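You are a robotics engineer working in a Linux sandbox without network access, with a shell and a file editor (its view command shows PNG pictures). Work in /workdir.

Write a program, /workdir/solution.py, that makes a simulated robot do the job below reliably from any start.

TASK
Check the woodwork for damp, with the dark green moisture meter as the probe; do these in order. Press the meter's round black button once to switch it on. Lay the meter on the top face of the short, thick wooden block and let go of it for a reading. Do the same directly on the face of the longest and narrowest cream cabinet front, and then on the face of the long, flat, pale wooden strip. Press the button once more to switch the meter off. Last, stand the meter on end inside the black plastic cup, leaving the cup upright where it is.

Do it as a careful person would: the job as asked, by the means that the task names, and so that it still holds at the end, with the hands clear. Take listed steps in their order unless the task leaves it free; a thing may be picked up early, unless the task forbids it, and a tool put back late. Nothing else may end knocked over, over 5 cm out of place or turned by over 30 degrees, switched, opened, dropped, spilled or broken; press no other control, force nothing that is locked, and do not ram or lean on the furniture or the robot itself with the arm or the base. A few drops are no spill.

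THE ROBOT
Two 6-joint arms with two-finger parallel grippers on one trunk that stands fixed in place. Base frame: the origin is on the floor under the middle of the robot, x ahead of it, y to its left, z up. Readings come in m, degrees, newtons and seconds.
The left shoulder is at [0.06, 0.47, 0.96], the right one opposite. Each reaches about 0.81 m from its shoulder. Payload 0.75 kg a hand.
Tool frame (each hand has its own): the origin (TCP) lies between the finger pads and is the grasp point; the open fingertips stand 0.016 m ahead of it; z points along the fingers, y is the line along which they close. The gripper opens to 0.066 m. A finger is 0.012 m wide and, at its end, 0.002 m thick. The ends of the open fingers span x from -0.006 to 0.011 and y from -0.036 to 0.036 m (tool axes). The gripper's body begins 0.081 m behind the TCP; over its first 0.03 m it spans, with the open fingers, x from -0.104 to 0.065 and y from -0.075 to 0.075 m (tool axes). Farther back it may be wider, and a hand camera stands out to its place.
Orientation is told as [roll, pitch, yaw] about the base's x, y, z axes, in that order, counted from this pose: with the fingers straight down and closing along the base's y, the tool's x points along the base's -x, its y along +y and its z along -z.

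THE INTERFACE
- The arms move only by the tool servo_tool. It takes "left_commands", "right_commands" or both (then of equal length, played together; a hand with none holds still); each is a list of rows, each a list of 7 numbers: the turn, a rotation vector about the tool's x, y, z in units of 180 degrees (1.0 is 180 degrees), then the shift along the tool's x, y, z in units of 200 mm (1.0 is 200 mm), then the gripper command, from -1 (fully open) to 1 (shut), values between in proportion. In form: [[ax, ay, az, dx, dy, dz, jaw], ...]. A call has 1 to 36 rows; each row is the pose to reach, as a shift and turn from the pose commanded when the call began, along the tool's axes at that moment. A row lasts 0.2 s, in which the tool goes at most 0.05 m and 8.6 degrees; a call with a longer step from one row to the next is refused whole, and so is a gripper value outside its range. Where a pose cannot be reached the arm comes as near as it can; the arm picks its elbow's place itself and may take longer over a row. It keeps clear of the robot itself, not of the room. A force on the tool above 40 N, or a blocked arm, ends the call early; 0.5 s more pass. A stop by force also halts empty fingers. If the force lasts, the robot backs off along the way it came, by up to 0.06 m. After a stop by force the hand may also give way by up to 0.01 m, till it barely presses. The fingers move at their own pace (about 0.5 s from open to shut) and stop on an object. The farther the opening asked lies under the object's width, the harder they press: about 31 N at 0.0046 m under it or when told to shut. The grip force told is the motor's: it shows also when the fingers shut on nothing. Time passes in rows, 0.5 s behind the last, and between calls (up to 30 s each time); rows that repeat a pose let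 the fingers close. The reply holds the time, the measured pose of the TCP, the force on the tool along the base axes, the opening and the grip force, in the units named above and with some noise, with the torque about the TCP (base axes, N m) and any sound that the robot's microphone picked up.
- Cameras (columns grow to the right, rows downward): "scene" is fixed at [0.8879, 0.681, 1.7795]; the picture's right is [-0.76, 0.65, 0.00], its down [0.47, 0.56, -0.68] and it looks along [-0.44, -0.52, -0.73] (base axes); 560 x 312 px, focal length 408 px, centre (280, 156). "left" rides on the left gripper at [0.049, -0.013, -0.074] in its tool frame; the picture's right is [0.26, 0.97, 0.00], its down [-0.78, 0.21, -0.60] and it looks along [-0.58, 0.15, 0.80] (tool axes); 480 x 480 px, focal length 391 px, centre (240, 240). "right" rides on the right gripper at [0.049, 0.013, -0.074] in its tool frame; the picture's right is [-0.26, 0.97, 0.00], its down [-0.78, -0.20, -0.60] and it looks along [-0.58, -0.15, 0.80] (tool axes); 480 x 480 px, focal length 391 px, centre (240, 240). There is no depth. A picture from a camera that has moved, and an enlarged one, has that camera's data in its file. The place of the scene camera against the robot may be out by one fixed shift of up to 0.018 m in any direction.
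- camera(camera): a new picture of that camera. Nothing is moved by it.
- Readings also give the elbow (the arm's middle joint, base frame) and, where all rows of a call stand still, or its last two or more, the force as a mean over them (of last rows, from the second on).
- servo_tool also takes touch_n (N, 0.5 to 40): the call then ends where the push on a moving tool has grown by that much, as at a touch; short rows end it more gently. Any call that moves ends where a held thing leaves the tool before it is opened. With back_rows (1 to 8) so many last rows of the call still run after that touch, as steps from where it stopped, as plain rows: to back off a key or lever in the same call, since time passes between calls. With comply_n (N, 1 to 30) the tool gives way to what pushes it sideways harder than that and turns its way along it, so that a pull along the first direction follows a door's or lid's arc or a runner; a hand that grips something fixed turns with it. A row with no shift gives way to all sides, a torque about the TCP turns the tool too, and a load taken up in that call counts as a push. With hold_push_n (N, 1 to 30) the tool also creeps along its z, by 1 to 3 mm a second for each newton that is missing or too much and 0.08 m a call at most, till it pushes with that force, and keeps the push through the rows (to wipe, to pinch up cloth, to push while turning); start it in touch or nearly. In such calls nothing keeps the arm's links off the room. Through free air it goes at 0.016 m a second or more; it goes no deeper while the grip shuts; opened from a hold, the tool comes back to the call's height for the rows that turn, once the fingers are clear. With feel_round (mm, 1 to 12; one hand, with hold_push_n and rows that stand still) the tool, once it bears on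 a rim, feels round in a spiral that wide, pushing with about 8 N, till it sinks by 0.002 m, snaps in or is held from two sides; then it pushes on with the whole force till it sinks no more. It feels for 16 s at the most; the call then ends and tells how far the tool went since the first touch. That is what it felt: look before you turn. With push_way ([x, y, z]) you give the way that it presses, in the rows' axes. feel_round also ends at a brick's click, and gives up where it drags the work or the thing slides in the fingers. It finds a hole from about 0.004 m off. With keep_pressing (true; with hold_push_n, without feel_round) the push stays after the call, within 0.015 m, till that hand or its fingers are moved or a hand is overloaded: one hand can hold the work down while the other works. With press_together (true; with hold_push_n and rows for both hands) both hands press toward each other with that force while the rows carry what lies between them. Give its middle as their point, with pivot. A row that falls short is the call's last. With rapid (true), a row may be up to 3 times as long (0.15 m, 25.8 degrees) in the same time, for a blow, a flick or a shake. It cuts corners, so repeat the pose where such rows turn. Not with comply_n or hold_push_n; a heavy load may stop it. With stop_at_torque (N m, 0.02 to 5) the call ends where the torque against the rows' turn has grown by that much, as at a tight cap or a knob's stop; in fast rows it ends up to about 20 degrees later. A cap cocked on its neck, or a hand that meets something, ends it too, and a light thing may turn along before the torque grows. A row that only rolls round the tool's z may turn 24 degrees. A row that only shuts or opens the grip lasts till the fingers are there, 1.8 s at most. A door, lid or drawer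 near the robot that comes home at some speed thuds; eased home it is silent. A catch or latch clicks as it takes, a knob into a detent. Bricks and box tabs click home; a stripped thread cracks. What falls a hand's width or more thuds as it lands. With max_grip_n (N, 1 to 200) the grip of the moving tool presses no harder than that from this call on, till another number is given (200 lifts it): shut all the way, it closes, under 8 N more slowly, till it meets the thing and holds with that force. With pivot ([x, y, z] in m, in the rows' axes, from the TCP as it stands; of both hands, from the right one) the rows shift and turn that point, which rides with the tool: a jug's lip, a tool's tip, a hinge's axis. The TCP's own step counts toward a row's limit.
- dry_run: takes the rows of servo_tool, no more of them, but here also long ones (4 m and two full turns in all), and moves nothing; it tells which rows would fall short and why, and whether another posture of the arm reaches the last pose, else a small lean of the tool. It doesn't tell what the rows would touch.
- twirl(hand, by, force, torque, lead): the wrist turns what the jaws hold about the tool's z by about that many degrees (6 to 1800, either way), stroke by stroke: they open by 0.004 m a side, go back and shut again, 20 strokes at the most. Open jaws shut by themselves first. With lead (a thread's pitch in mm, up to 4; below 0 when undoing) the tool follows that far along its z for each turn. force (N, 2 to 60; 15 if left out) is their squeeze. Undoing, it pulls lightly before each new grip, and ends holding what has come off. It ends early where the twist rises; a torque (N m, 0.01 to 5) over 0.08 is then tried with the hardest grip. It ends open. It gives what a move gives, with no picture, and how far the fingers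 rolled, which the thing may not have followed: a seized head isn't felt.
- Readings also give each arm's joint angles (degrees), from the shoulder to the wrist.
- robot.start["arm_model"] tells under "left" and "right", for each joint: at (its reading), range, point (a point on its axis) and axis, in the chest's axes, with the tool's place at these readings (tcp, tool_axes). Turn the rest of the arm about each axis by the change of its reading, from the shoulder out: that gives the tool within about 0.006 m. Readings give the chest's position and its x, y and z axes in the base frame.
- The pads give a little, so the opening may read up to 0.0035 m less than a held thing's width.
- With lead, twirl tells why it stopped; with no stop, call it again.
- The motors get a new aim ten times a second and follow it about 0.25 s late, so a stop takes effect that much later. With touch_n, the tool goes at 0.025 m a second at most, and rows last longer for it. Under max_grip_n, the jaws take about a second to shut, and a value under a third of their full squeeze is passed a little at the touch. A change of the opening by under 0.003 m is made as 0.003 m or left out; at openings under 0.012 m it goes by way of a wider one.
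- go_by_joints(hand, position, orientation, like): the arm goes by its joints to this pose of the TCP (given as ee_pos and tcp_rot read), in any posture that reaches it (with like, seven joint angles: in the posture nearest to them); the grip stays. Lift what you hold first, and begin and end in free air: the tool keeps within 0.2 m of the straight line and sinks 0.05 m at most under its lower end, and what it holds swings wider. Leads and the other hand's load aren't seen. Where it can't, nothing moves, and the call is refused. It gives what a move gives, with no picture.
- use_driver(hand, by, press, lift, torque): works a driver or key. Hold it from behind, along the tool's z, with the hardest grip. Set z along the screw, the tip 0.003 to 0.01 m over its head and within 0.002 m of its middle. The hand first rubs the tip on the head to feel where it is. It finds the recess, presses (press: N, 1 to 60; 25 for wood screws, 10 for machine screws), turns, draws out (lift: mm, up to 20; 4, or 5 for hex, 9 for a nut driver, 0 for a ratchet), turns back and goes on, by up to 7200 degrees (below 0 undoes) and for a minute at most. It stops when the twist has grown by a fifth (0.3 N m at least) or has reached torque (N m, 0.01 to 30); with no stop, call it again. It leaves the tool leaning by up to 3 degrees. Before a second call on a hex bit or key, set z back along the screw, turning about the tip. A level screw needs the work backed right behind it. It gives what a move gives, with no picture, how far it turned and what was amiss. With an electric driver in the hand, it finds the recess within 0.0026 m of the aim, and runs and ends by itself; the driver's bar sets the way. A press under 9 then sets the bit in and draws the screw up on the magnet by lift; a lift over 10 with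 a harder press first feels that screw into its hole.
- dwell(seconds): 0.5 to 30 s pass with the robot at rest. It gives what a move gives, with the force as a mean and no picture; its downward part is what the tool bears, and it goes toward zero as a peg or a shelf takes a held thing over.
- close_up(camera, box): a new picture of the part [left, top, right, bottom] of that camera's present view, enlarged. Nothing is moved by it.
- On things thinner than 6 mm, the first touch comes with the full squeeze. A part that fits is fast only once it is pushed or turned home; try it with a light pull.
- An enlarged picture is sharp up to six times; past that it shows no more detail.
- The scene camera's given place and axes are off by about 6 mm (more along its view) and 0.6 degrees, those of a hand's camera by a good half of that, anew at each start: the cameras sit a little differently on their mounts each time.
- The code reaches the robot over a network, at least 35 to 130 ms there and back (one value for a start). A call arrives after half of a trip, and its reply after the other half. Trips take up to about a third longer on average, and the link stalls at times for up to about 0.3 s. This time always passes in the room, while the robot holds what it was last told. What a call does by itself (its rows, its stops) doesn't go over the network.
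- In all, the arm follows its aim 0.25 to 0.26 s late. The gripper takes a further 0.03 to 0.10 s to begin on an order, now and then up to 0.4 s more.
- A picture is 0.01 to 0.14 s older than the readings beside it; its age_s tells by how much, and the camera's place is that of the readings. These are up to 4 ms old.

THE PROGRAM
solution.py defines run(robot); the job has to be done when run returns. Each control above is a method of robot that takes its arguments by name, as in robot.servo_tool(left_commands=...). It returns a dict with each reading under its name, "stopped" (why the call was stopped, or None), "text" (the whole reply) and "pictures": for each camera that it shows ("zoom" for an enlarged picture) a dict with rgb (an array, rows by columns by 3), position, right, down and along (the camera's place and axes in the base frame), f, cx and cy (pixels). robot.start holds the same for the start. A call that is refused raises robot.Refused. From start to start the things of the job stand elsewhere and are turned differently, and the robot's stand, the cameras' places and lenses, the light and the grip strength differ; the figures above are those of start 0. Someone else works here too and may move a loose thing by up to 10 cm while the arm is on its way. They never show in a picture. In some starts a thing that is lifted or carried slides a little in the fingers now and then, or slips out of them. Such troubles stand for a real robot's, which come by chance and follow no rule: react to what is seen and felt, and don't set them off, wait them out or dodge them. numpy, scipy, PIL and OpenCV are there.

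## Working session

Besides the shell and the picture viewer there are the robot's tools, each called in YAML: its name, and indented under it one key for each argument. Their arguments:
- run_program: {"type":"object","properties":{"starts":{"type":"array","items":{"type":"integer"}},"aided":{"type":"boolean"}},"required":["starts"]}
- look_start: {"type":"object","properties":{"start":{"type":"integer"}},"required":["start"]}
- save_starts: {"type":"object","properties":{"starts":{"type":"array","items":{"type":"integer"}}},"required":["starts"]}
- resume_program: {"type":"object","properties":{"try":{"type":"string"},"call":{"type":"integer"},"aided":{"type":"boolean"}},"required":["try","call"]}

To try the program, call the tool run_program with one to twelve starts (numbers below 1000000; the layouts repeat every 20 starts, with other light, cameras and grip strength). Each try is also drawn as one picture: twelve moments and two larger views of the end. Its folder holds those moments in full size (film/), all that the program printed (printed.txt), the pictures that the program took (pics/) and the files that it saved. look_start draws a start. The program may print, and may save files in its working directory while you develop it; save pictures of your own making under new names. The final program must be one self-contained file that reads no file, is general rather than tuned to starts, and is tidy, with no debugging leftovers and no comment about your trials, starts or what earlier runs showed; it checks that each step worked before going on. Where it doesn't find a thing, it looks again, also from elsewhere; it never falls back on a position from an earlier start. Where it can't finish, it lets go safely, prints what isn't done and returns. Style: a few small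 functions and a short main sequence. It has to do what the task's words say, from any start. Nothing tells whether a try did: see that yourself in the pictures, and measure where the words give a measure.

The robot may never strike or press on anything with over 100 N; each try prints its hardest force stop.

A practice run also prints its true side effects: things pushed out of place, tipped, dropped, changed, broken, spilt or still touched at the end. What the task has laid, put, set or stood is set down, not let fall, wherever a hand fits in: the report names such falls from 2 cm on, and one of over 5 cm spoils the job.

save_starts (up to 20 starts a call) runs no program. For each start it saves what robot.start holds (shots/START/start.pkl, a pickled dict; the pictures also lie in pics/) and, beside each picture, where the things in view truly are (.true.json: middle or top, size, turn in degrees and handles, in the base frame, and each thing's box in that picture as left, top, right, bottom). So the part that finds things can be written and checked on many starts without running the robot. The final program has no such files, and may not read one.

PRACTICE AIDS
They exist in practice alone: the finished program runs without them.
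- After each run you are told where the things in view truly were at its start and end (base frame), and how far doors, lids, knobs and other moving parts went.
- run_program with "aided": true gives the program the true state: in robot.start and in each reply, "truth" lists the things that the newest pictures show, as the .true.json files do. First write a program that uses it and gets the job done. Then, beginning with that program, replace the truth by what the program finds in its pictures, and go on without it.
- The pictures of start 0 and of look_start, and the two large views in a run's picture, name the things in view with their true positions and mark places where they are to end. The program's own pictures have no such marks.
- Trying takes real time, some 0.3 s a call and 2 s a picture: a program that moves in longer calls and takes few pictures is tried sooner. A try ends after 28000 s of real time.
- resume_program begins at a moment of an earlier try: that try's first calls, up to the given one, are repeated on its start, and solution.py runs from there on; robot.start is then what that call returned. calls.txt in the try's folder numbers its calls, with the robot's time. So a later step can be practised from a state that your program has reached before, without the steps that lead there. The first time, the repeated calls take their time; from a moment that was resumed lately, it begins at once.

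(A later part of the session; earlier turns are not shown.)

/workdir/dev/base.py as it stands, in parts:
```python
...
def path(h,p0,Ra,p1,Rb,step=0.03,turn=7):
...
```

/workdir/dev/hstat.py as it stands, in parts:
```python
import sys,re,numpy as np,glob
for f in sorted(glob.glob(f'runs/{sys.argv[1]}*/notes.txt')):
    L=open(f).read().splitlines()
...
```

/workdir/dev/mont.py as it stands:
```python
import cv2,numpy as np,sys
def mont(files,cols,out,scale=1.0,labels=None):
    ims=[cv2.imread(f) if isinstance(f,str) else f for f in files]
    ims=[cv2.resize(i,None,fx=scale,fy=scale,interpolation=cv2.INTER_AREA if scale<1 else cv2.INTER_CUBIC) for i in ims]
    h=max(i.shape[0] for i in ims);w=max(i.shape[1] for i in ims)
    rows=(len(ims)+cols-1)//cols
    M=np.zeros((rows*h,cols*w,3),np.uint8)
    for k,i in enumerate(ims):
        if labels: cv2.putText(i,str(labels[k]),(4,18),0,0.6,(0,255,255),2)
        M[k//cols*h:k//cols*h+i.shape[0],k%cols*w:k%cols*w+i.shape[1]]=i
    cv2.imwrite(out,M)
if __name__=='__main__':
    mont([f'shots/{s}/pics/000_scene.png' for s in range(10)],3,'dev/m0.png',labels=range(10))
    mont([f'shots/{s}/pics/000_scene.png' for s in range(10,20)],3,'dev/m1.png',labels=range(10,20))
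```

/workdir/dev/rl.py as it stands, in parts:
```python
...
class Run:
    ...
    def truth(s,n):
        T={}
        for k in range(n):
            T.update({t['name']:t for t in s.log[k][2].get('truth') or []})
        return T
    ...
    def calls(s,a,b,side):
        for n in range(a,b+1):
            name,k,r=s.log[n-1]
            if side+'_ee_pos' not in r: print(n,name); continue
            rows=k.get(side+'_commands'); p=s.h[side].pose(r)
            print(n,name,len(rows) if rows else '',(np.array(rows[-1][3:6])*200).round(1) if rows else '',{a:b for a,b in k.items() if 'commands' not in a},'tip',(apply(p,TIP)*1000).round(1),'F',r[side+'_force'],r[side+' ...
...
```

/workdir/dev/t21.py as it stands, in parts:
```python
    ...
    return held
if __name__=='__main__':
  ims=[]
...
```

```bash
cd /workdir; cat > dev/moved.py <<'E'
import sys; sys.path.insert(0,'dev')
from rl import *
def moved(nm,thr=.0025):
    r=Run(nm); last={}; out=[]
    for n,(name,k,o) in enumerate(r.log,1):
        for t in o.get('truth') or []:
            if 'meter' in t['name'] or 'arm' in t['name']: continue
            if t['name'] in last and norm(np.subtract(t['centre'],last[t['name']]))>thr:
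                out.append(f"{n}:{t['name'].split()[-1]}{(np.subtract(t['centre'],last[t['name']])*1000).round().astype(int)[:2]}"); last[t['name']]=t['centre']
            last.setdefault(t['name'],t['centre'])
    return out
if __name__=='__main__':
    for f in sorted(glob.glob(f'runs/{sys.argv[1]}*')): print(f[9:],*moved(f[5:]))
E
python3 dev/moved.py 013; grep -h sink runs/013_start50/notes.txt; cat > /tmp/a.py <<'E'
import sys; sys.path.insert(0,'dev')
from rl import *
for nm,a,b in (('013_start42',54,64),('013_start55',53,63)):
    r=Run(nm); r.calls(a,b,'right'); print([(n,r.truth(n)['moisture meter button']['now'],r.truth(n)['moisture meter button']['centre']) for n in range(a+2,b)])
E
python3 /tmp/a.py | cut -c1-420
```

```text
start42 128:block[-3  2] 293:cup[-2 -2] 296:cup[3 0] 298:cup[3 4]
start50 99:block[-8 -3] 130:front[ -5 -12] 130:stile[ -5 -11] 220:stile[-5 10] 293:cup[-9  3]
start52 111:block[0 4] 195:stile[-2  3] 261:cup[ 3 -1] 265:cup[ 4 -1]
start55 319:cup[-3  5]
start59 103:block[-6 -7]
start63 253:stile[-2  9] 327:cup[2 2] 330:cup[ 7 -3]
[60 140s] sink 7 [ 1.6 -0.5  1.3] [6.7, 3.4, 19.5]
[82 174s] sink 5 [-0.4 -2.2 -0.8] [3.0, 1.3, 6.4]
[97 196s] sink 9 [ 3.6 -0.6 -0.2] [18.3, 8.9, 12.9]
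[114 228s] sink 4 [ 0.3 -1.4  0.1] [3.5, 2.1, 5.8]
[128 253s] sink 11 [ 0.6  1.7 -3.1] [-1.7, -1.0, 12.4]
[147 291s] sink 3 [-0.9 -0.5 -1.9] [4.3, -6.0, 5.5]
[161 314s] sink 22 [ 0.1 -1.2 -1.1] [4.5, 0.5, 15.9]
[182 346s] sink 0 [ 0.   0.  -0.5] [2.9, 0.0, 5.4]
[203 380s] sink 0 [ 0.7 -0.3 -0.9] [4.0, -0.6, 6.0]
[218 402s] sink 9 [ 1.8 -2.7 -1.3] [19.3, -16.2, 15.5]
[245 454s] sink 18 [ 2.   2.5 -3.1] [12.4, 14.2, 18.6]
[271 494s] sink 4 [-0.8  0.9  1.8] [2.6, 1.7, 5.8]
[291 528s] sink 4 [-0.2 -0.5 -5.2] [2.5, 3.9, 4.7]
54 servo_tool 5 [0. 0. 0.] {} tip [ 570.2 -348.8  969.4] F [-4.6, -1.5, 2.1] 0.0  
55 servo_tool 5 [-16.7  -0.2  47. ] {} tip [ 597.1 -351.4  927.8] F [-17.5, -4.3, -1.5] 0.0  
56 servo_tool 4 [ 1.4  0.9 12.1] {} tip [ 603.6 -351.3  920.5] F [1.6, 1.1, 5.4] 0.0  
57 servo_tool 4 [ 7.5  1.  10.2] {} tip [ 599.6 -352.7  906.6] F [4.9, 0.1, 5.6] 0.0  
58 servo_tool 4 [ 3.6  2.2 11.3] {} tip [ 599.9 -351.7  895.9] F [3.3, -0.2, 5.6] 0.0  
59 servo_tool 2 [1.5 0.3 4.8] {} tip [ 600.3 -351.6  893.6] F [1.6, 0.9, 8.3] 0.0  
60 servo_tool 2 [1.5 0.3 4.8] {} tip [ 601.1 -351.3  891. ] F [4.7, 0.2, 9.4] 0.0  click
61 servo_tool 2 [1.5 0.3 4.8] {} tip [ 602.2 -351.2  890.5] F [9.7, 2.2, 15.9] 0.0  
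62 servo_tool 2 [1.5 0.3 4.8] {} tip [ 602.6 -351.   890.3] F [9.7, 2.1, 18.1] 0.0  
63 servo_tool 6 [-15.3  -3.1 -56.4] {} tip [ 594.2 -350.7  917.6] F [-7.4, -2.8, -6.6] 0.0  
64 servo_tool 4 [-11.9  -3.  -29. ] {} tip [ 599.5 -350.5  940.2] F [-0.7, 0.6, -7.7] 0.0  
[(56, -0.0, [0.598, -0.352, 0.889]), (57, -0.0, [0.598, -0.352, 0.889]), (58, -0.0, [0.598, -0.352, 0.889]), (59, 0.0014, [0.598, -0.352, 0.887]), (60, 0.004, [0.599, -0.352, 0.885]), (61, 0.004, [0.6, -0.352, 0.885]), (62, 0.004, [0.601, -0.352, 0.885]), (63, -0.0, [0.597, -0.353, 0.889])]
53 servo_tool 5 [0. 0. 0.] {} tip [ 398.1 -261.   990.8] F [-4.4, -2.4, 0.4] 0.0  
54 servo_tool 6 [-0.8 -3.3 55.5] {} tip [ 402.  -261.8  939.7] F [4.1, 0.8, 5.9] 0.0  
55 servo_tool 4 [ 1.8 -1.  12. ] {} tip [ 402.2 -262.8  928. ] F [3.1, 3.3, 5.9] 0.0  
56 servo_tool 4 [ 1.6 -0.1 12. ] {} tip [ 400.4 -264.6  914.7] F [2.0, 1.3, 4.8] 0.0  
57 servo_tool 4 [-0.8  0.8 12. ] {} tip [ 400.3 -264.5  903.6] F [3.0, 2.6, 6.9] 0.0  
58 servo_tool 2 [0.  0.1 5. ] {} tip [ 400.4 -264.4  898.3] F [3.6, 1.5, 6.1] 0.0  
59 servo_tool 2 [-0.   0.1  5. ] {} tip [ 400.9 -264.2  894.4] F [2.3, 2.3, 7.1] 0.0  
60 servo_tool 2 [0.  0.1 5. ] {} tip [ 401.  -264.3  890.6] F [1.4, 0.7, 9.7] 0.0  click
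61 servo_tool 2 [0.  0.1 5. ] {} tip [ 402.  -263.8  890.4] F [5.4, 1.9, 21.4] 0.0  
62 servo_tool 7 [  0.3  -0.3 -64.9] {} tip [ 397.9 -266.1  930.3] F [-1.2, -0.9, -8.9] 0.0  
63 servo_tool 3 [ -1.8   0.  -25.4] {} tip [ 400.5 -263.4  955.1] F [0.4, 0.2, -7.1] 0.0  
[(55, -0.0, [0.4, -0.265, 0.889]), (56, -0.0, [0.4, -0.265, 0.889]), (57, -0.0, [0.4, -0.265, 0.889]), (58, -0.0, [0.4, -0.265, 0.889]), (59, 0.0003, [0.4, -0.265, 0.889]), (60, 0.004, [0.401, -0.264, 0.885]), (61, 0.004, [0.401, -0.264, 0.885]), (62, -0.0, [0.398, -0.266, 0.889])]
```

```bash
cd /workdir; ls; ls dev; wc -l dev/src.py; sed -n 1,330p dev/src.py
```

```text
dev
pics
runs
shots
solution.py
start0
G.json
ba.py
base.py
build.py
cal.pkl
cal1.py
ctx.py
cur.py
cur2.py
data.py
e7.py
ed.py
em.py
exp1.py
exp2.py
exp3.py
exp4.py
exp5.py
exp6.py
fing.pkl
fits.pkl
fits2.pkl
grip.py
gt.py
hstat.py
lag.py
m0.png
m1.png
mont.py
moved.py
o.png
o2.png
o_003_start0.png
o_003_start20.png
o_003_start9.png
plan0.py
r0.png
r1.png
ref.pkl
rl.py
s1.py
s2.py
src.py
src_012.py
t1.py
t10.py
t11.py
t12.py
t13.py
t14.py
t15.py
t16.py
t17.py
t18.py
t19.py
t2.py
t20.py
t21.py
t3.py
t4.py
t5.py
t6.py
t7.py
t8.py
t9.py
tab.py
tail.py
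tri.py
util.py
v1
889 dev/src.py
"""Check the woodwork for damp with the moisture meter, then stand the meter in the cup.

Poses are 4x4 matrices in the base frame, lengths are in metres. A thing's origin is the middle
of its underside and its x axis runs along its length (the meter's toward the button end).
"""
import itertools

import cv2
import numpy as np
from numpy.linalg import inv, norm
from scipy.optimize import least_squares
from scipy.spatial import cKDTree
from scipy.spatial.transform import Rotation

X, Y, Z = np.eye(3)


class Mishap(Exception):
    """A step did not go as planned."""


# ---------------------------------------------------------------- geometry

def turn(axis, degrees):
    return Rotation.from_rotvec(np.radians(degrees) * axis).as_matrix()


def frame(position=0.0, rotation=np.eye(3)):
    pose = np.eye(4)
    pose[:3, :3], pose[:3, 3] = rotation, position
    return pose


def screw(change):
    return frame(change[:3], Rotation.from_rotvec(change[3:]).as_matrix())


def hinge(point, axis, degrees):
    return frame(point, turn(axis, degrees)) @ frame(-point)


def apply(pose, points):
    return points @ pose[:3, :3].T + pose[:3, 3]


def raised(pose, height):
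    return frame(height * Z) @ pose


def backed(pose, distance):
    return pose @ frame(-distance * Z)


def gap(pose, other):
    return norm(pose[:3, 3] - other[:3, 3])


def attitude(heading, lean):
    """Fingers down and leaning toward the heading, the camera behind them."""
    return turn(Z, heading) @ turn(Y, 180 - lean)


def ramp(value, low, high):
    return np.clip((value - low) / (high - low), 0, 1)


def slab(length, width, z, radius=0.0, x=0.0):
    """A level loop round a rectangle with rounded corners."""
    angles = np.radians(np.arange(4)[:, None] * 90 + np.linspace(0, 90, 7))
    corners = np.array([[1, 1], [-1, 1], [-1, -1], [1, -1]]) * [length / 2 - radius, width / 2 - radius]
    loop = (corners[:, None] + radius * np.dstack([np.cos(angles), np.sin(angles)])).reshape(-1, 2)
    return np.c_[loop + [x, 0], np.full(len(loop), z)]


def disc(radius, z, x=0.0):
    return slab(2 * radius, 2 * radius, z, radius, x)


def box(low, high, step):
    """Points that fill a box."""
    spans = [np.linspace(a, b, int(np.ceil((b - a) / step)) + 1) for a, b in zip(low, high)]
    return np.stack(np.meshgrid(*spans), axis=-1).reshape(-1, 3)


def grid(middle, radius, step, z):
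    span = np.arange(-round(radius / step), round(radius / step) + 1) * step
    return np.stack(np.broadcast_arrays(middle[0] + span, middle[1] + span[:, None], z), axis=-1)


def resample(loop, count):
    loop = np.vstack([loop, loop[:1]])
    arc = np.r_[0, np.cumsum(norm(np.diff(loop, axis=0), axis=1) + 1e-9)]
    return np.transpose([np.interp((np.arange(count) + 0.5) / count * arc[-1], arc, column) for column in loop.T])


def settle(misses, start, spread, scale):
    """Least squares that shrugs off outliers and keeps the unknowns within their usual spread."""
    def costs(values):
        miss = misses(values) / scale
        return np.r_[np.sign(miss) * np.sqrt(np.log1p(miss**2)), 2 * values / spread]
    return least_squares(costs, start, x_scale=spread, ftol=1e-4).x


# ---------------------------------------------------------------- shapes of the robot and the things

UPPER_ARM, FOREARM, WRIST, LONGEST_SPAN = 0.3059, 0.30, 0.20, 0.597
TIP = np.array([0.004, 0, 0.014])
MIRROR = np.array([[1, -1, 1], [1, 1, 1]])
FINGER_OUTLINE = np.array([[0.018, 0.046, -0.02], [0.0096, 0.0337, 0.016], [-0.0007, 0.0334, 0.016], [-0.011, 0.0357, -0.02]])
FINGER_HULL = np.vstack([FINGER_OUTLINE, box((-0.023, 0.037, -0.06), (0.027, 0.061, -0.06), 1)])
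FINGER = np.vstack([box((-wide, 0.033, z), (max(wide, 0.011), outer, z), 0.012) for z, wide, outer in [
    (0.016, 0.003, 0.036), (0.005, 0.009, 0.042), (-0.006, 0.014, 0.047), (-0.017, 0.018, 0.053),
    (-0.028, 0.021, 0.058), (-0.039, 0.024, 0.06), (-0.05, 0.027, 0.061), (-0.061, 0.027, 0.061)]])
GRIPPER = np.vstack([FINGER, FINGER * MIRROR[0], box((-0.022, -0.075, -0.097), (0.022, 0.075, -0.072), 0.015),
                     box((0.045, -0.026, -0.092), (0.066, 0.026, -0.07), 0.015),
                     box((-0.107, -0.024, -0.135), (-0.045, 0.024, -0.092), 0.025)])

WORK_AREA, WORK_RADIUS = np.array([0.5, 0, 0.85]), 0.45
BUTTON, DISPLAY, LABEL = np.array([[0.0148, 0, 0.035], [-0.0297, 0, 0.0268], [0.0502, 0, 0.0268]])


class Thing:
    """A convex body with a colour, and where it was last seen.

    Its marks are convex shapes on it, each with a shade: 1 if lighter than the rest, -1 if darker, else 0.
    """

    def __init__(self, name, colour, body, marks=()):
        self.name, self.colour, self.body, self.marks = name, colour, np.vstack(body), list(marks)
        self.length, self.height = np.ptp(self.body[:, 0]), self.body[:, 2].max()
        self.pose = frame(WORK_AREA)

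    def hull(self, pose=None):
        return apply(self.pose if pose is None else pose, np.vstack([self.body] + [shape for shape, _ in self.marks]))

    def top(self):
        """Points that cover its top face."""
        rim = self.body[self.body[:, 2] == self.height]
        return apply(self.pose, np.vstack([resample(rim * [k, k, 1], int(600 * self.length)) for k in (0.3, 0.65, 1)]))


def things():
    rounding = [(0.0063 * (1 - np.cos(angle)), 0.013 + side * (0.0067 + 0.0063 * np.sin(angle)))
                for angle in np.radians([0, 30, 60, 90]) for side in (-1, 1)]
    button = np.vstack([disc(0.0107, 0), disc(0.0107, -0.0085)]) + BUTTON
    return (Thing("meter", "green", [slab(0.12 - 2 * inset, 0.055 - 2 * inset, z, 0.01 - inset) for inset, z in rounding],
                  [(button, -1), (slab(0.0224, 0.0448, 0) + DISPLAY, 1), (slab(0.0103, 0.0413, 0) + LABEL, 0)]),
            Thing("block", "wood", [slab(0.12, 0.05, 0), slab(0.12, 0.05, 0.038)]),
            Thing("strip", "wood", [slab(0.28, 0.066, 0.006), slab(0.28, 0.066, 0.019)]),
            Thing("cup", "black", [disc(0.033, 0.002), disc(0.0417, 0.095)], [(disc(0.0415, 0.095), 0)]),
            Thing("cabinet front", None, [slab(0.775, 0.24, 0.019)], [(slab(0.645, 0.11, 0.019), 0)]))


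# ---------------------------------------------------------------- seeing

def camera_pose(picture):
    return frame(picture["position"], np.transpose([picture[axis] for axis in ("right", "down", "along")]))


def sample(image, pixels):
    return cv2.remap(image, (pixels - 0.5).astype("f4"), None, cv2.INTER_LINEAR)


class Shot:
    """A picture, its camera's pose, its colours (balanced on the pale bench) and which pixels count."""

    def __init__(self, picture, pose, hidden=(), cast=None):
        self.pose, self.focal, self.centre = pose, picture["f"], np.array([picture["cx"], picture["cy"]])
        self.grey = cv2.cvtColor(picture["rgb"], cv2.COLOR_RGB2GRAY)
        self.image = cv2.GaussianBlur(picture["rgb"].astype("f4"), (0, 0), 1.0)
        self.seen = np.ones(self.grey.shape, "f4")
        self.hide(hidden)
        tone = np.log(self.image + 6)
        pale = (tone.sum(axis=2) >= np.percentile(tone.sum(axis=2), 65)) & (picture["rgb"].max(axis=2) < 250)
        white = np.median(tone[pale], axis=0)
        self.cast = white - white[1] if cast is None else cast
        red, green, blue = np.moveaxis(tone - white[1] - self.cast, 2, 0)
        self.colours = {"green": ramp(green - np.maximum(red, blue + 0.03), 0, 0.08) * ramp(green, 0, -0.3),
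                        "wood": ramp(red - blue, 0.2, 0.4) * ramp(green, -1.4, -1.0),
                        "brown": ramp(red - green, 0.07, 0.14),
                        "black": ramp(np.maximum(red, green), -0.9, -1.3)}

    def project(self, points):
        local = apply(inv(self.pose), points)
        return self.centre + self.focal * local[..., :2] / np.maximum(local[..., 2:], 0.005)

    def hide(self, bodies):
        for body in bodies:
            hull = cv2.convexHull(self.project(body).astype("i4"))
            cv2.polylines(cv2.fillConvexPoly(self.seen, hull, 0), [hull], True, 0, len(self.seen) // 40)
        return self


def search(shots, thing, middle, radius, in_sight=0.8, step=0.004):
    """The level pose near the middle at which the thing's outline best encloses its colour, and how well."""
    level, size = middle[2] + thing.height / 2, thing.length / 2 + 0.01 + thing.height
    plane, half = grid(middle, radius + size, step, level), int(size / step) + 4
    poses = [frame(middle, turn(Z, yaw)) for yaw in range(0, 180, 6)]
    sums = np.zeros((4, len(poses), *plane.shape[:2]), "f4")
    for shot in shots:
        pixels, eye = shot.project(plane), shot.pose[:3, 3]
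        seen, colour = sample(shot.seen, pixels), sample(shot.colours[thing.colour] * shot.seen, pixels)
        for i, pose in enumerate(poses):
            rays = apply(pose, thing.body) - eye
            shadow = (eye + rays * (level - eye[2]) / rays[:, 2:] - middle)[:, :2] / step + half
            inside = cv2.fillConvexPoly(np.zeros((2 * half + 1,) * 2, "f4"), cv2.convexHull(shadow.round().astype("i4")), 1)
            around = cv2.dilate(inside, np.ones((9, 9))) - inside
            for k, (image, kernel) in enumerate(itertools.product((colour, seen), (inside, around))):
                sums[k, i] += cv2.filter2D(image, -1, kernel / max(kernel.sum(), 1), borderType=cv2.BORDER_CONSTANT)
    score = sums[0] / np.maximum(sums[2], in_sight) - 1.5 * (sums[1] + 0.03) / (sums[3] + 0.06)
    score[:, norm(plane[..., :2] - middle[:2], axis=2) > radius] = -1
    i, row, column = np.unravel_index(score.argmax(), score.shape)
    return frame([*plane[row, column, :2], middle[2]], poses[i][:3, :3]), score.max()


def search_lines(shot, thing, middle, radius, step=0.004):
    """The level pose near the middle at which the thing's marks best lie on edges of the picture."""
    half = int(thing.length / 2 / step) + 8
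    plane = grid([0, 0], radius + half * step, step, thing.height)
    lines = np.zeros((2, 2 * half + 1, 2 * half + 1), "f4")
    for loop in (thing.body, thing.marks[0][0]):
        points = resample(loop, 1000)
        crosswise = np.abs(np.gradient(points[:, 0])) < 1e-5
        lines[(crosswise.astype(int), *(points[:, 1::-1] / step + half).round().astype(int).T)] = 1
    found = []
    for yaw in np.arange(0, 180, 1.5):
        pose = frame(middle, turn(Z, yaw))
        pixels = shot.project(apply(pose, plane))
        flat, seen = np.log(sample(shot.image, pixels) + 6), cv2.erode(sample(shot.seen, pixels), np.ones((5, 5)))
        slopes = [np.minimum(norm(np.gradient(flat, axis=axis), axis=2) * seen, 0.1) for axis in (0, 1)]
        score = sum(cv2.matchTemplate(cv2.GaussianBlur(slopes[k] - slopes[1 - k], (0, 0), 0.8), lines[k], cv2.TM_CCORR)
                    for k in (0, 1))
        row, column = np.unravel_index(score.argmax(), score.shape)
        found.append((score.max(), pose @ frame(plane[row + half, column + half] * [1, 1, 0])))
    return max(found, key=lambda pair: pair[0])[1]


def edges(shot, thing, pose, reach):
    """Points on the outlines of the thing and its marks, with the picture's edge next to each: place, normal, strength."""
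    loops, shades = [], []
    for shape, shade in [(thing.body, 0)] + thing.marks:
        outline = shape[cv2.convexHull(shot.project(apply(pose, shape)).astype("f4"), returnPoints=False)[:, 0]]
        fine = resample(outline, int(np.ptp(outline, axis=0).sum() * 1200) + 60)
        arc = np.cumsum(norm(np.diff(shot.project(apply(pose, fine)), axis=0), axis=1))
        loops.append(fine[np.unique(arc // np.clip(arc[-1] / 20, 1, 6), return_index=True)[1]])
        shades += [[shade]] * len(loops[-1])
    points, ahead = np.vstack(loops), np.vstack([np.roll(loop, -1, axis=0) for loop in loops])
    pixels = shot.project(apply(pose, points))
    along = shot.project(apply(pose, ahead)) - pixels
    along /= norm(along, axis=1, keepdims=True) + 1e-9
    inward, offsets = along[:, ::-1] * [-1, 1], np.arange(-reach - 1, reach + 1.1, 0.5)
    lines = pixels[:, None] + offsets[:, None] * inward[:, None]
    change = 2 * np.gradient(sum(sample(shot.image, lines + side * along[:, None]) for side in (-2, 0, 2)) / 3, axis=1)
    slope = norm(change, axis=2) * (change.sum(axis=2) * shades >= 0)
    before, here, after = slope[:, :-2], slope[:, 1:-1], slope[:, 2:]
    peak = here * (here >= before) * (here >= after) * (here > 1)
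    best = np.arange(len(points)), (peak * np.exp(-2 * (offsets[1:-1] / reach)**2)).argmax(axis=1)
    fraction = (before - after)[best] / (4 * (before - 2 * here + after)[best] - 1e-6)
    offset = np.where(peak[best] > 0, offsets[1:-1][best[1]] + np.clip(fraction, -0.25, 0.25), 10 * reach)
    seen = sample(shot.seen, lines).min(axis=1) > 0.99
    return points[seen], (pixels + offset[:, None] * inward)[seen], inward[seen], ramp(peak[best], 1, 3.5)[seen]


# How far a pose may be off its guess: along, and about, the thing's own axes.
SAME_LEVEL = (0.02, 0.02, 0.0003, 1e-5, 1e-5, 0.2)
ANY_LEVEL = (0.02, 0.02, 0.02, 1e-5, 1e-5, 0.2)
TILTED = (0.02, 0.02, 0.02, 0.2, 0.2, 0.2)
PINCHED = (0.01, 0.002, 0.005, 0.02, 0.15, 0.02)


def fit(shots, thing, guesses, spread):
    """The best of the guesses once refined on the pictures' edges, and the share of its lines that have an edge."""
    results = []
    for guess in guesses:
        change = np.zeros(6)
        zoom = np.mean([shot.focal / norm(shot.pose[:3, 3] - apply(guess, thing.height * Z)) for shot in shots])
        for reach in np.maximum(np.array([0.009, 0.005, 0.002, 0.001]) * zoom, 2):
            found = [edges(shot, thing, guess @ screw(change), reach) for shot in shots]

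            def misses(change):
                pose = guess @ screw(change)
                return np.concatenate([((shot.project(apply(pose, points)) - pixels) * normals).sum(axis=1)
                                       for shot, (points, pixels, normals, _) in zip(shots, found)])
            change = settle(misses, change, np.array(spread), reach / 3)
        strengths = np.concatenate([strength for *_, strength in found])
        results.append((guess @ screw(change), strengths[np.abs(misses(change)) < 0.75 * reach].sum() / max(len(strengths), 60)))
    return max(results, key=lambda result: result[1])


def recognise(shots, thing, radius):
    """Look for the thing round its last pose; if the pictures show it, bring that pose up to date."""
    for rises, spread, enough in (([0], SAME_LEVEL, 0.66), (np.arange(-0.04, 0.05, 0.02), ANY_LEVEL, 0.5)):
        found = [search(shots, thing, thing.pose[:3, 3] + rise * Z, radius) for rise in rises]
        best = max(score for _, score in found)
        guesses = [pose @ frame(0, turn(Z, yaw)) for pose, score in found if score > max(0.75 * best, 0.15) for yaw in (0, 180)]
        note("rec", thing.name, np.round([s for _, s in found], 2))
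        if guesses and track(shots, thing, guesses, spread, enough):
            return True
    return False


def track(shots, thing, guesses, spread, enough):
    """Fit the thing and, if the pictures show it, bring its pose up to date. Only a plain tilt is believed."""
    pose, quality = fit(shots, thing, guesses, spread)
    if spread is TILTED and pose[2, 2] > 0.99:
        level = frame(pose[:3, 3], turn(Z, np.degrees(np.arctan2(pose[1, 0], pose[0, 0]))))
        pose, quality = fit(shots, thing, [level], ANY_LEVEL)
    note_pose(thing, pose, quality)
    if quality > enough:
        thing.pose = pose
    return quality > enough


def display_lit(shot, meter):
    """Whether dark figures stand on the meter's display."""
    pixels = shot.project(apply(meter.pose, box((-0.007, -0.017, 0), (0.007, 0.017, 0), 0.0005) + DISPLAY))[None]
    dark, light = np.percentile(sample(shot.grey, pixels), (4, 60))
    note("display", round(dark / light, 2))
    return dark < 0.75 * light


def clutter(shots, middle, step=0.004):
    """Tops of the other things that stand about: where all views show bare wood or fine detail."""
    space = np.array([grid(middle, 0.34, step, middle[2] + rise) for rise in np.arange(0, 0.088, step)])
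    views = votes = 0
    for shot in shots:
        pixels = shot.project(space.reshape(-1, *space.shape[2:]))
        corners = cv2.cornerMinEigenVal(np.log(shot.image.mean(axis=2) + 15), 13)
        busy = np.maximum(ramp(np.sqrt(np.abs(corners)), 0.014, 0.028), shot.colours["brown"])
        views, votes = views + sample(shot.seen, pixels), votes + sample(busy * shot.seen, pixels)
```

```bash
cd /workdir; sed -n 330,640p dev/src.py
```

```text
        views, votes = views + sample(shot.seen, pixels), votes + sample(busy * shot.seen, pixels)
    filled = (votes > np.maximum(views - 0.8, 2.2)).reshape(space.shape[:3])
    height = cv2.medianBlur(filled.sum(axis=0).astype("f4"), 3) * step
    return (space[0] + height[..., None] * Z)[height > 0.034]


def fingertips(lens, shots):
    """Where the fingertips show: theirs are the only edges that stay put from view to view."""
    still = np.median([np.hypot(*np.gradient(shot.image.mean(axis=2))) for shot in shots], axis=0)
    still = cv2.GaussianBlur(np.minimum(still, 8), (0, 0), 1.5)
    shifts = np.mgrid[-30:31, -30:31].reshape(2, -1).T
    for side in MIRROR:
        corners = lens.project(FINGER_OUTLINE * side)
        outline = np.vstack([np.linspace(corners[i], corners[i] + share * (corners[j] - corners[i]), 20)
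                             for i, j, share in ((1, 0, 0.4), (1, 2, 1), (2, 3, 0.4))])
        yield corners[1] + shifts[sample(still, outline + shifts[:, None]).sum(axis=1).argmax()]


def matches(shots):
    """For each two views, the rays (in camera axes) to details that both show."""
    sift, features = cv2.SIFT_create(contrastThreshold=0.01), {}
    for i, shot in enumerate(shots):
        keys, looks = sift.detectAndCompute(shot.grey, cv2.erode(shot.seen, np.ones((21, 21))).astype("u1"))
        if len(keys) > 1:
            rays = np.c_[(cv2.KeyPoint_convert(keys) + 0.25 - shot.centre) / shot.focal, np.ones(len(keys))]
            features[i] = rays / norm(rays, axis=1, keepdims=True), np.sqrt(looks / looks.sum(axis=1, keepdims=True))
    for (i, (rays, looks)), (j, (other_rays, other_looks)) in itertools.combinations(features.items(), 2):
        best = [a for a, b in cv2.BFMatcher().knnMatch(looks, other_looks, k=2) if a.distance < 0.8 * b.distance]
        yield i, j, rays[[match.queryIdx for match in best]], other_rays[[match.trainIdx for match in best]]


# ---------------------------------------------------------------- an arm with its gripper and camera

class Hand:
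    def __init__(self, robot, side):
        self.robot, self.side, self.reply, self.jaw = robot, side, robot.start, -1.0
        self.model = robot.start["arm_model"][side]
        self.chest = np.array(robot.start["chest position"])
        self.shoulder = self.chest + self.model["point"][1]
        self.errors = np.zeros(9)  # of the six joint readings and of the camera's aim, in radians
        self.mount = inv(self.pose()) @ camera_pose(robot.start["pictures"][side])
        self.cast = None
        self.home = frame(self.shoulder + [0.19, 0, 0.19], attitude(0, 0))

    def reading(self, reply):
        tilt = Rotation.from_euler("xyz", reply[self.side + "_tcp_rot"], degrees=True).as_matrix()
        return frame(reply[self.side + "_ee_pos"], tilt @ turn(Y, 180))

    def pose(self, reply=None):
        """The tool's pose as read, corrected for the errors of the joint readings."""
        reply, read, true = reply or self.reply, frame(self.chest), frame(self.chest)
        for joint, error in zip((0, 1, 3, 4, 5, 6), self.errors):
            point, axis = np.array(self.model["point"][joint]), np.array(self.model["axis"][joint])
            angle = reply[self.side + "_joint angles"][joint] - self.model["at"][joint]
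            read, true = read @ hinge(point, axis, angle), true @ hinge(point, axis, angle + np.degrees(error))
        return true @ inv(read) @ self.reading(reply)

    def eye(self, reply):
        return self.pose(reply) @ screw(np.r_[TIP, self.errors[6:]]) @ frame(-TIP) @ self.mount

    def photograph(self):
        self.reply = {**self.robot.dwell(seconds=0.5), **self.robot.camera(camera=self.side)}
        return self.reply

    def shot(self, reply=None):
        reply = reply or self.photograph()
        finger = FINGER_HULL - Y * (0.033 - reply[self.side + "_gripper_width"] / 2)
        fingers = [apply(self.pose(reply), finger * side) for side in MIRROR]
        return Shot(reply["pictures"][self.side], self.eye(reply), fingers, self.cast)

    def calibrate(self, replies):
        """Find the camera's mount from the fingertips, and the joints' errors from views that have to agree."""
        shots, lens = [self.shot(reply) for reply in replies], Shot(replies[0]["pictures"][self.side], self.mount)
        self.cast = np.median([shot.cast for shot in shots], axis=0)
        tips, pairs = list(fingertips(lens, shots)), list(matches(shots))
        shift = settle(lambda change: (lens.project(apply(screw(change), FINGER_OUTLINE[1] * MIRROR)) - tips).ravel() / 10,
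                       np.zeros(6), np.repeat([0.1, 0.15], 3), 1)
        self.mount = inv(screw(shift)) @ self.mount
        linked = np.eye(9)  # the wrist's errors turn the tool far more than they shift it
        linked[(0, 1, 2), (3, 4, 4)] = -0.37, 0.1, -0.25

        def misses(values):
            self.errors = linked @ values
            eyes, found = [self.eye(reply) for reply in replies], []
            for i, j, rays, other_rays in pairs:
                base, rays, other_rays = (eyes[i] - eyes[j])[:3, 3], rays @ eyes[i][:3, :3].T, other_rays @ eyes[j][:3, :3].T
                planes = np.cross(base, rays), np.cross(base, other_rays)
                found.append(lens.focal * (planes[0] * other_rays).sum(axis=1) / norm(np.hstack(planes), axis=1))
            return np.concatenate(found)
        values = np.zeros(9)
        for scale in (12, 6, 3, 1.5):
            values = settle(misses, values, np.repeat([0.002, 0.06, 0.004], 3), scale)
        note("cal", self.side, int((np.abs(misses(values)) < 1).sum()), (linked @ values * 1000).round())
        self.errors = linked @ values

    def posture(self, pose):
        """The wrist's distance from the shoulder, and its three joint angles, at this pose of the tool."""
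        wrist = backed(pose, WRIST)[:3, 3] - self.shoulder
        span = norm(wrist)
        bend = np.arccos(min(1, (span**2 + FOREARM**2 - UPPER_ARM**2) / (2 * span * FOREARM)))
        forearm = Rotation.from_euler("yz", [bend - np.arcsin(wrist[2] / span), np.arctan2(wrist[1], wrist[0])])
        m = forearm.as_matrix().T @ pose[:3, :3]
        return span, *np.degrees([np.arctan2(m[1, 2], -m[2, 2]), np.arccos(np.clip(m[0, 2], -1, 1)), np.arctan2(m[0, 1], -m[0, 0])])

    def slack(self, pose):
        """How far a pose lies within the arm's reach; a degree counts as a millimetre."""
        span, roll, pitch, spin = self.posture(pose)
        degrees = min(95 - abs(roll), 124 - pitch, pitch - 20, 165 - abs(spin), -100 * pose[2, 2] - 40)
        return min(LONGEST_SPAN - span, span - 0.3, degrees / 1000)

    def within_reach(self, pose):
        wrist = backed(pose, WRIST)[:3, 3] - self.shoulder
        room = np.sqrt(max(LONGEST_SPAN**2 - wrist[2]**2, 0.01))
        return frame(-wrist * [1, 1, 0] * max(0, 1 - room / norm(wrist[:2]))) @ pose

    def way(self, start, goal, pace):
        """Poses on a straight line from start to goal, with the wrist's last joint turning evenly."""
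        axis = np.cross(start[:3, 2], goal[:3, 2])
        axis, swing = axis / max(norm(axis), 1e-9), np.degrees(np.arctan2(norm(axis), start[:3, 2] @ goal[:3, 2]))
        spins = [self.posture(self.within_reach(pose))[3] for pose in (start, goal)]

        def between(share):
            pose = self.within_reach(frame((start + share * (goal - start))[:3, 3], turn(axis, share * swing) @ start[:3, :3]))
            return pose @ frame(0, turn(Z, np.interp(share, (0, 1), spins) - self.posture(pose)[3]))
        trial = np.array([between(share) for share in np.linspace(0, 1, 13)])
        steps = inv(trial[:-1]) @ trial[1:]
        turns = np.degrees(Rotation.from_matrix(steps[:, :3, :3]).magnitude())
        count = int(12 * max(norm(steps[:, :3, 3], axis=1).max() / pace, turns.max() / min(7.5, 250 * pace))) + 1
        return [between(row / count) for row in range(1, count + 1)]

    def servo(self, rows):
        self.reply = self.robot.servo_tool(**{self.side + "_commands": [[*row, self.jaw] for row in rows]})

    def move(self, goal, pace):
        """One move toward the goal. With the arm stretched out, friction alone can stop it, which is no mishap."""
        start, held = self.pose(), self.holds()
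        way = np.array(self.way(start, goal, pace)[:36])
        turns = Rotation.from_matrix(start[:3, :3].T @ way[:, :3, :3]).as_rotvec()
        shifts = (way - start)[:, :3, 3] @ self.reading(self.reply)[:3, :3]
        self.servo(np.c_[turns / np.pi, shifts / 0.2].tolist())
        if held and not self.holds():
            raise Mishap("the meter slipped from the fingers")
        if self.reply["stopped"] and self.posture(start)[0] < 0.57 and self.posture(goal)[0] < 0.57:
            raise Mishap("the arm was stopped on its way")

    def miss(self, goal):
        """How far the tool is off a pose; being too high counts least."""
        pose, goal = self.pose(), self.within_reach(goal)
        off, angle = (pose - goal)[:3, 3], Rotation.from_matrix(pose[:3, :3].T @ goal[:3, :3]).magnitude()
        return max(norm(off[:2]), -off[2] / 1.5, off[2] / 4, angle / 10)

    def go(self, goal, tolerance, pace=0.03):
        """The soft joints fall short, so move again until the readings are at the goal."""
        for _ in range(6):
            if self.miss(goal) < tolerance:
                return
            self.move(goal, pace)
        if self.miss(goal) > tolerance + 0.006:
            raise Mishap("the hand does not get to its place")

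    def sink(self, goal, beyond, push=11):
        """Step down to the goal and a little beyond, or until the tool bears on something; tells its offset from the goal.

        The joints are soft, so a step that the tool does not follow adds only a few newtons.
        """
        above, owed = (self.pose() - goal)[2, 3], 0
        while above > -beyond and owed < 0.06:
            step = 0.012 if above > 0.012 else 0.005
            self.move(raised(goal, above - step) if above > 0.012 else raised(self.pose(), -step), 0.004)
            sunk = above - (self.pose() - goal)[2, 3]
            above, owed = above - sunk, owed + step - sunk
            if sunk < 0.002 and self.reply[self.side + "_force"][2] > push:
                break
        note("sink", round(owed * 1000), ((self.pose() - goal)[:3, 3] * 1000).round(1), self.reply[self.side + "_force"])
        return (self.pose() - goal)[:3, 3]

    def grip(self, shut):
        self.jaw = 1.0 if shut else -1.0
        self.servo([[0.0] * 6] * 5)

    def holds(self):
        return self.jaw > 0 and self.reply[self.side + "_gripper_width"] > 0.045

    def vantages(self, thing, distance, tilts):
        """The poses within reach from which the camera looks down on the thing."""
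        views = (frame(apply(thing.pose, thing.height / 2 * Z), turn(Z, azimuth) @ turn(Y, 180 - tilt) @ turn(Z, roll))
                 for tilt in tilts for azimuth in range(0, 360, 30) for roll in range(0, 360, 30))
        poses = [pose for pose in (backed(view, distance) @ inv(self.mount) for view in views) if self.slack(pose) > 0.014]
        if not poses:
            raise Mishap(f"the {thing.name} is out of reach")
        return poses

    def variety(self, poses, count):
        """Some of the poses, as unlike each other as can be."""
        traits = np.array([[*(pose @ self.mount)[:3, 2] * 200, *np.multiply(self.posture(pose)[1:], (0.7, 0.5, 0.7))] for pose in poses])
        chosen = [traits[:, 2].argmin()]
        while len(chosen) < count:
            chosen.append(cKDTree(traits[chosen]).query(traits)[0].argmax())
        return sorted((poses[i] for i in chosen), key=lambda pose: self.posture(pose)[3])


# ---------------------------------------------------------------- the bench and what is done on it

STAND_OFF, HOVER = 0.09, 0.04
SLIDES = [frame(0.007 * steps * X) for steps in range(-4, 5)]
ROCKS = [hinge(0.013 * Z, axis, degrees) for axis, degrees in ((X, 0), (X, -12), (X, 12), (Y, -8), (Y, 8))]


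def grips(offsets, leans):
    """(cost, tool pose in the meter's frame) for pinching the meter's sides, so far behind its middle."""
    return [(200 * abs(offset) + 0.03 * lean, frame(0, turn(Z, end)) @ frame([-offset, 0, 0.009], attitude(0, lean)) @ frame(-TIP))
            for offset in offsets for lean in leans for end in (0, 180)]


class Bench:
    def __init__(self, robot):
        self.robot, self.left, self.right = robot, Hand(robot, "left"), Hand(robot, "right")
        self.meter, self.block, self.strip, self.cup, self.front = things()
        self.clutter = np.zeros((0, 3))
        self.held = None  # the meter's pose in the frame of the tool that holds it

    # finding things

    def overview(self):
        picture = self.robot.camera(camera="scene")["pictures"]["scene"]
        return Shot(picture, camera_pose(picture), [apply(hand.pose(), self.outline(hand)) for hand in (self.left, self.right)])

    def outline(self, hand):
        """Points of the gripper and of what it holds, in the tool's frame."""
        return np.vstack([GRIPPER, self.meter.hull(self.held)]) if hand.holds() else GRIPPER

    def spot(self, thing, shot):
        """Roughly place a thing anywhere in the work area, from the scene camera."""
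        shot.hide([self.strip.hull()] if thing is self.block else [])
        thing.pose = search([shot], thing, WORK_AREA, WORK_RADIUS, step=0.005)[0]

    def locate(self, hand, thing):
        """Look at a thing from near by; failing that from farther off, and wherever the scene camera sees its like."""
        tried = []
        for attempt in range(4):
            if attempt > 1:
                self.travel(hand, hand.home)
                self.spot(thing, self.overview().hide(tried))
                tried.append(thing.hull())
            spin = hand.posture(hand.pose())[3]
            poses = hand.vantages(thing, 0.19 + thing.length / 2 + 0.08 * (attempt > 0), (8, 18, 28, 36, 45))
            self.travel(hand, min(poses, key=lambda pose: (pose @ hand.mount)[2, 2] + abs(hand.posture(pose)[3] - spin) / 1000))
            shot = hand.shot().hide([] if thing is self.meter else [self.meter.hull()])
            if recognise([shot], thing, 0.13):
                return shot
        raise Mishap(f"the {thing.name} is not to be found")

    def views(self, hand, thing):
        """Calibrate a hand on views of a thing and its surroundings, and return them."""
        replies = []
        for pose in hand.variety(hand.vantages(thing, 0.38, (8, 18, 28, 36)), 7):
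            hand.go(pose, 0.03)
            replies.append(hand.photograph())
        hand.calibrate(replies)
        return [hand.shot(reply) for reply in replies]

    def survey(self):
        for hand in (self.left, self.right):
            hand.go(hand.home, 0.03)
        overview, known = self.overview(), (self.meter, self.cup, self.strip, self.block)
        for thing in known:
            self.spot(thing, overview)
        self.front.pose = search_lines(overview, self.front, self.strip.pose[:3, 3] - 0.011 * Z, 0.25)
        on_strip = self.front.pose[:3, 3] - self.strip.pose[:3, 3]

        shots = self.views(self.left, self.strip)
        if not recognise(shots, self.strip, 0.1):
            self.locate(self.left, self.strip)
        self.front.pose[:3, 3] = self.strip.pose[:3, 3] + on_strip
        self.front.pose, quality = fit(shots, self.front, [self.front.pose @ frame(0.008 * side * Y) for side in (0, -1, 1)], ANY_LEVEL)
        note_pose(self.front, self.front.pose, quality)
        if quality < 0.3:
            raise Mishap("the cabinet front is not to be found")
        self.left.go(self.left.home, 0.03)

        between = Thing("meter", None, [disc(0.01, 0.026)])
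        between.pose = frame(0.6 * self.meter.pose[:3, 3] + 0.4 * self.block.pose[:3, 3])
        shots = self.views(self.right, between)
        for thing in (self.meter, self.block, self.cup):
            if not recognise(shots, thing, 0.13):
                self.locate(self.right, thing)
        middle = np.r_[between.pose[:2, 3], self.meter.pose[2, 3]]
        self.clutter = clutter([shot.hide(thing.hull() for thing in known) for shot in shots], middle)
        for thing in known:
            self.clutter = self.clutter[cKDTree(thing.top()[:, :2]).query(self.clutter[:, :2])[0] > 0.015]

    # choosing poses and ways

    def clearance(self, but=None):
        """A function that tells how near some points come to what stands on the bench."""
        tops = np.vstack([self.clutter] + [thing.top() for thing in (self.block, self.strip, self.cup) if thing is not but])
        filled = np.vstack([tops - depth * Z for depth in np.arange(0, 0.1, 0.008)])
        tree = cKDTree(filled[filled[:, 2] > WORK_AREA[2] - 0.01])
        return lambda points: min(0.04, tree.query(points, distance_upper_bound=0.04)[0].min())

    @staticmethod
    def strain(hand, pose, clearance, load=np.zeros((0, 3)), rise=0.015):
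        """The cost of working at a pose: it grows near obstacles and is endless out of reach."""
        slack = min(hand.slack(near) for near in (pose, raised(pose, rise), backed(pose, STAND_OFF)))
        if slack < 0:
            return np.inf
        room = clearance(np.vstack([load] + [apply(backed(pose, distance), GRIPPER) for distance in (0, 0.025, 0.05)]))
        return max(0, 20 - 1000 * room)**2 / 10 + max(0, 20 - 1000 * slack) / 4

    def entry(self, support):
        """From how far above its place the meter has to come straight down."""
```

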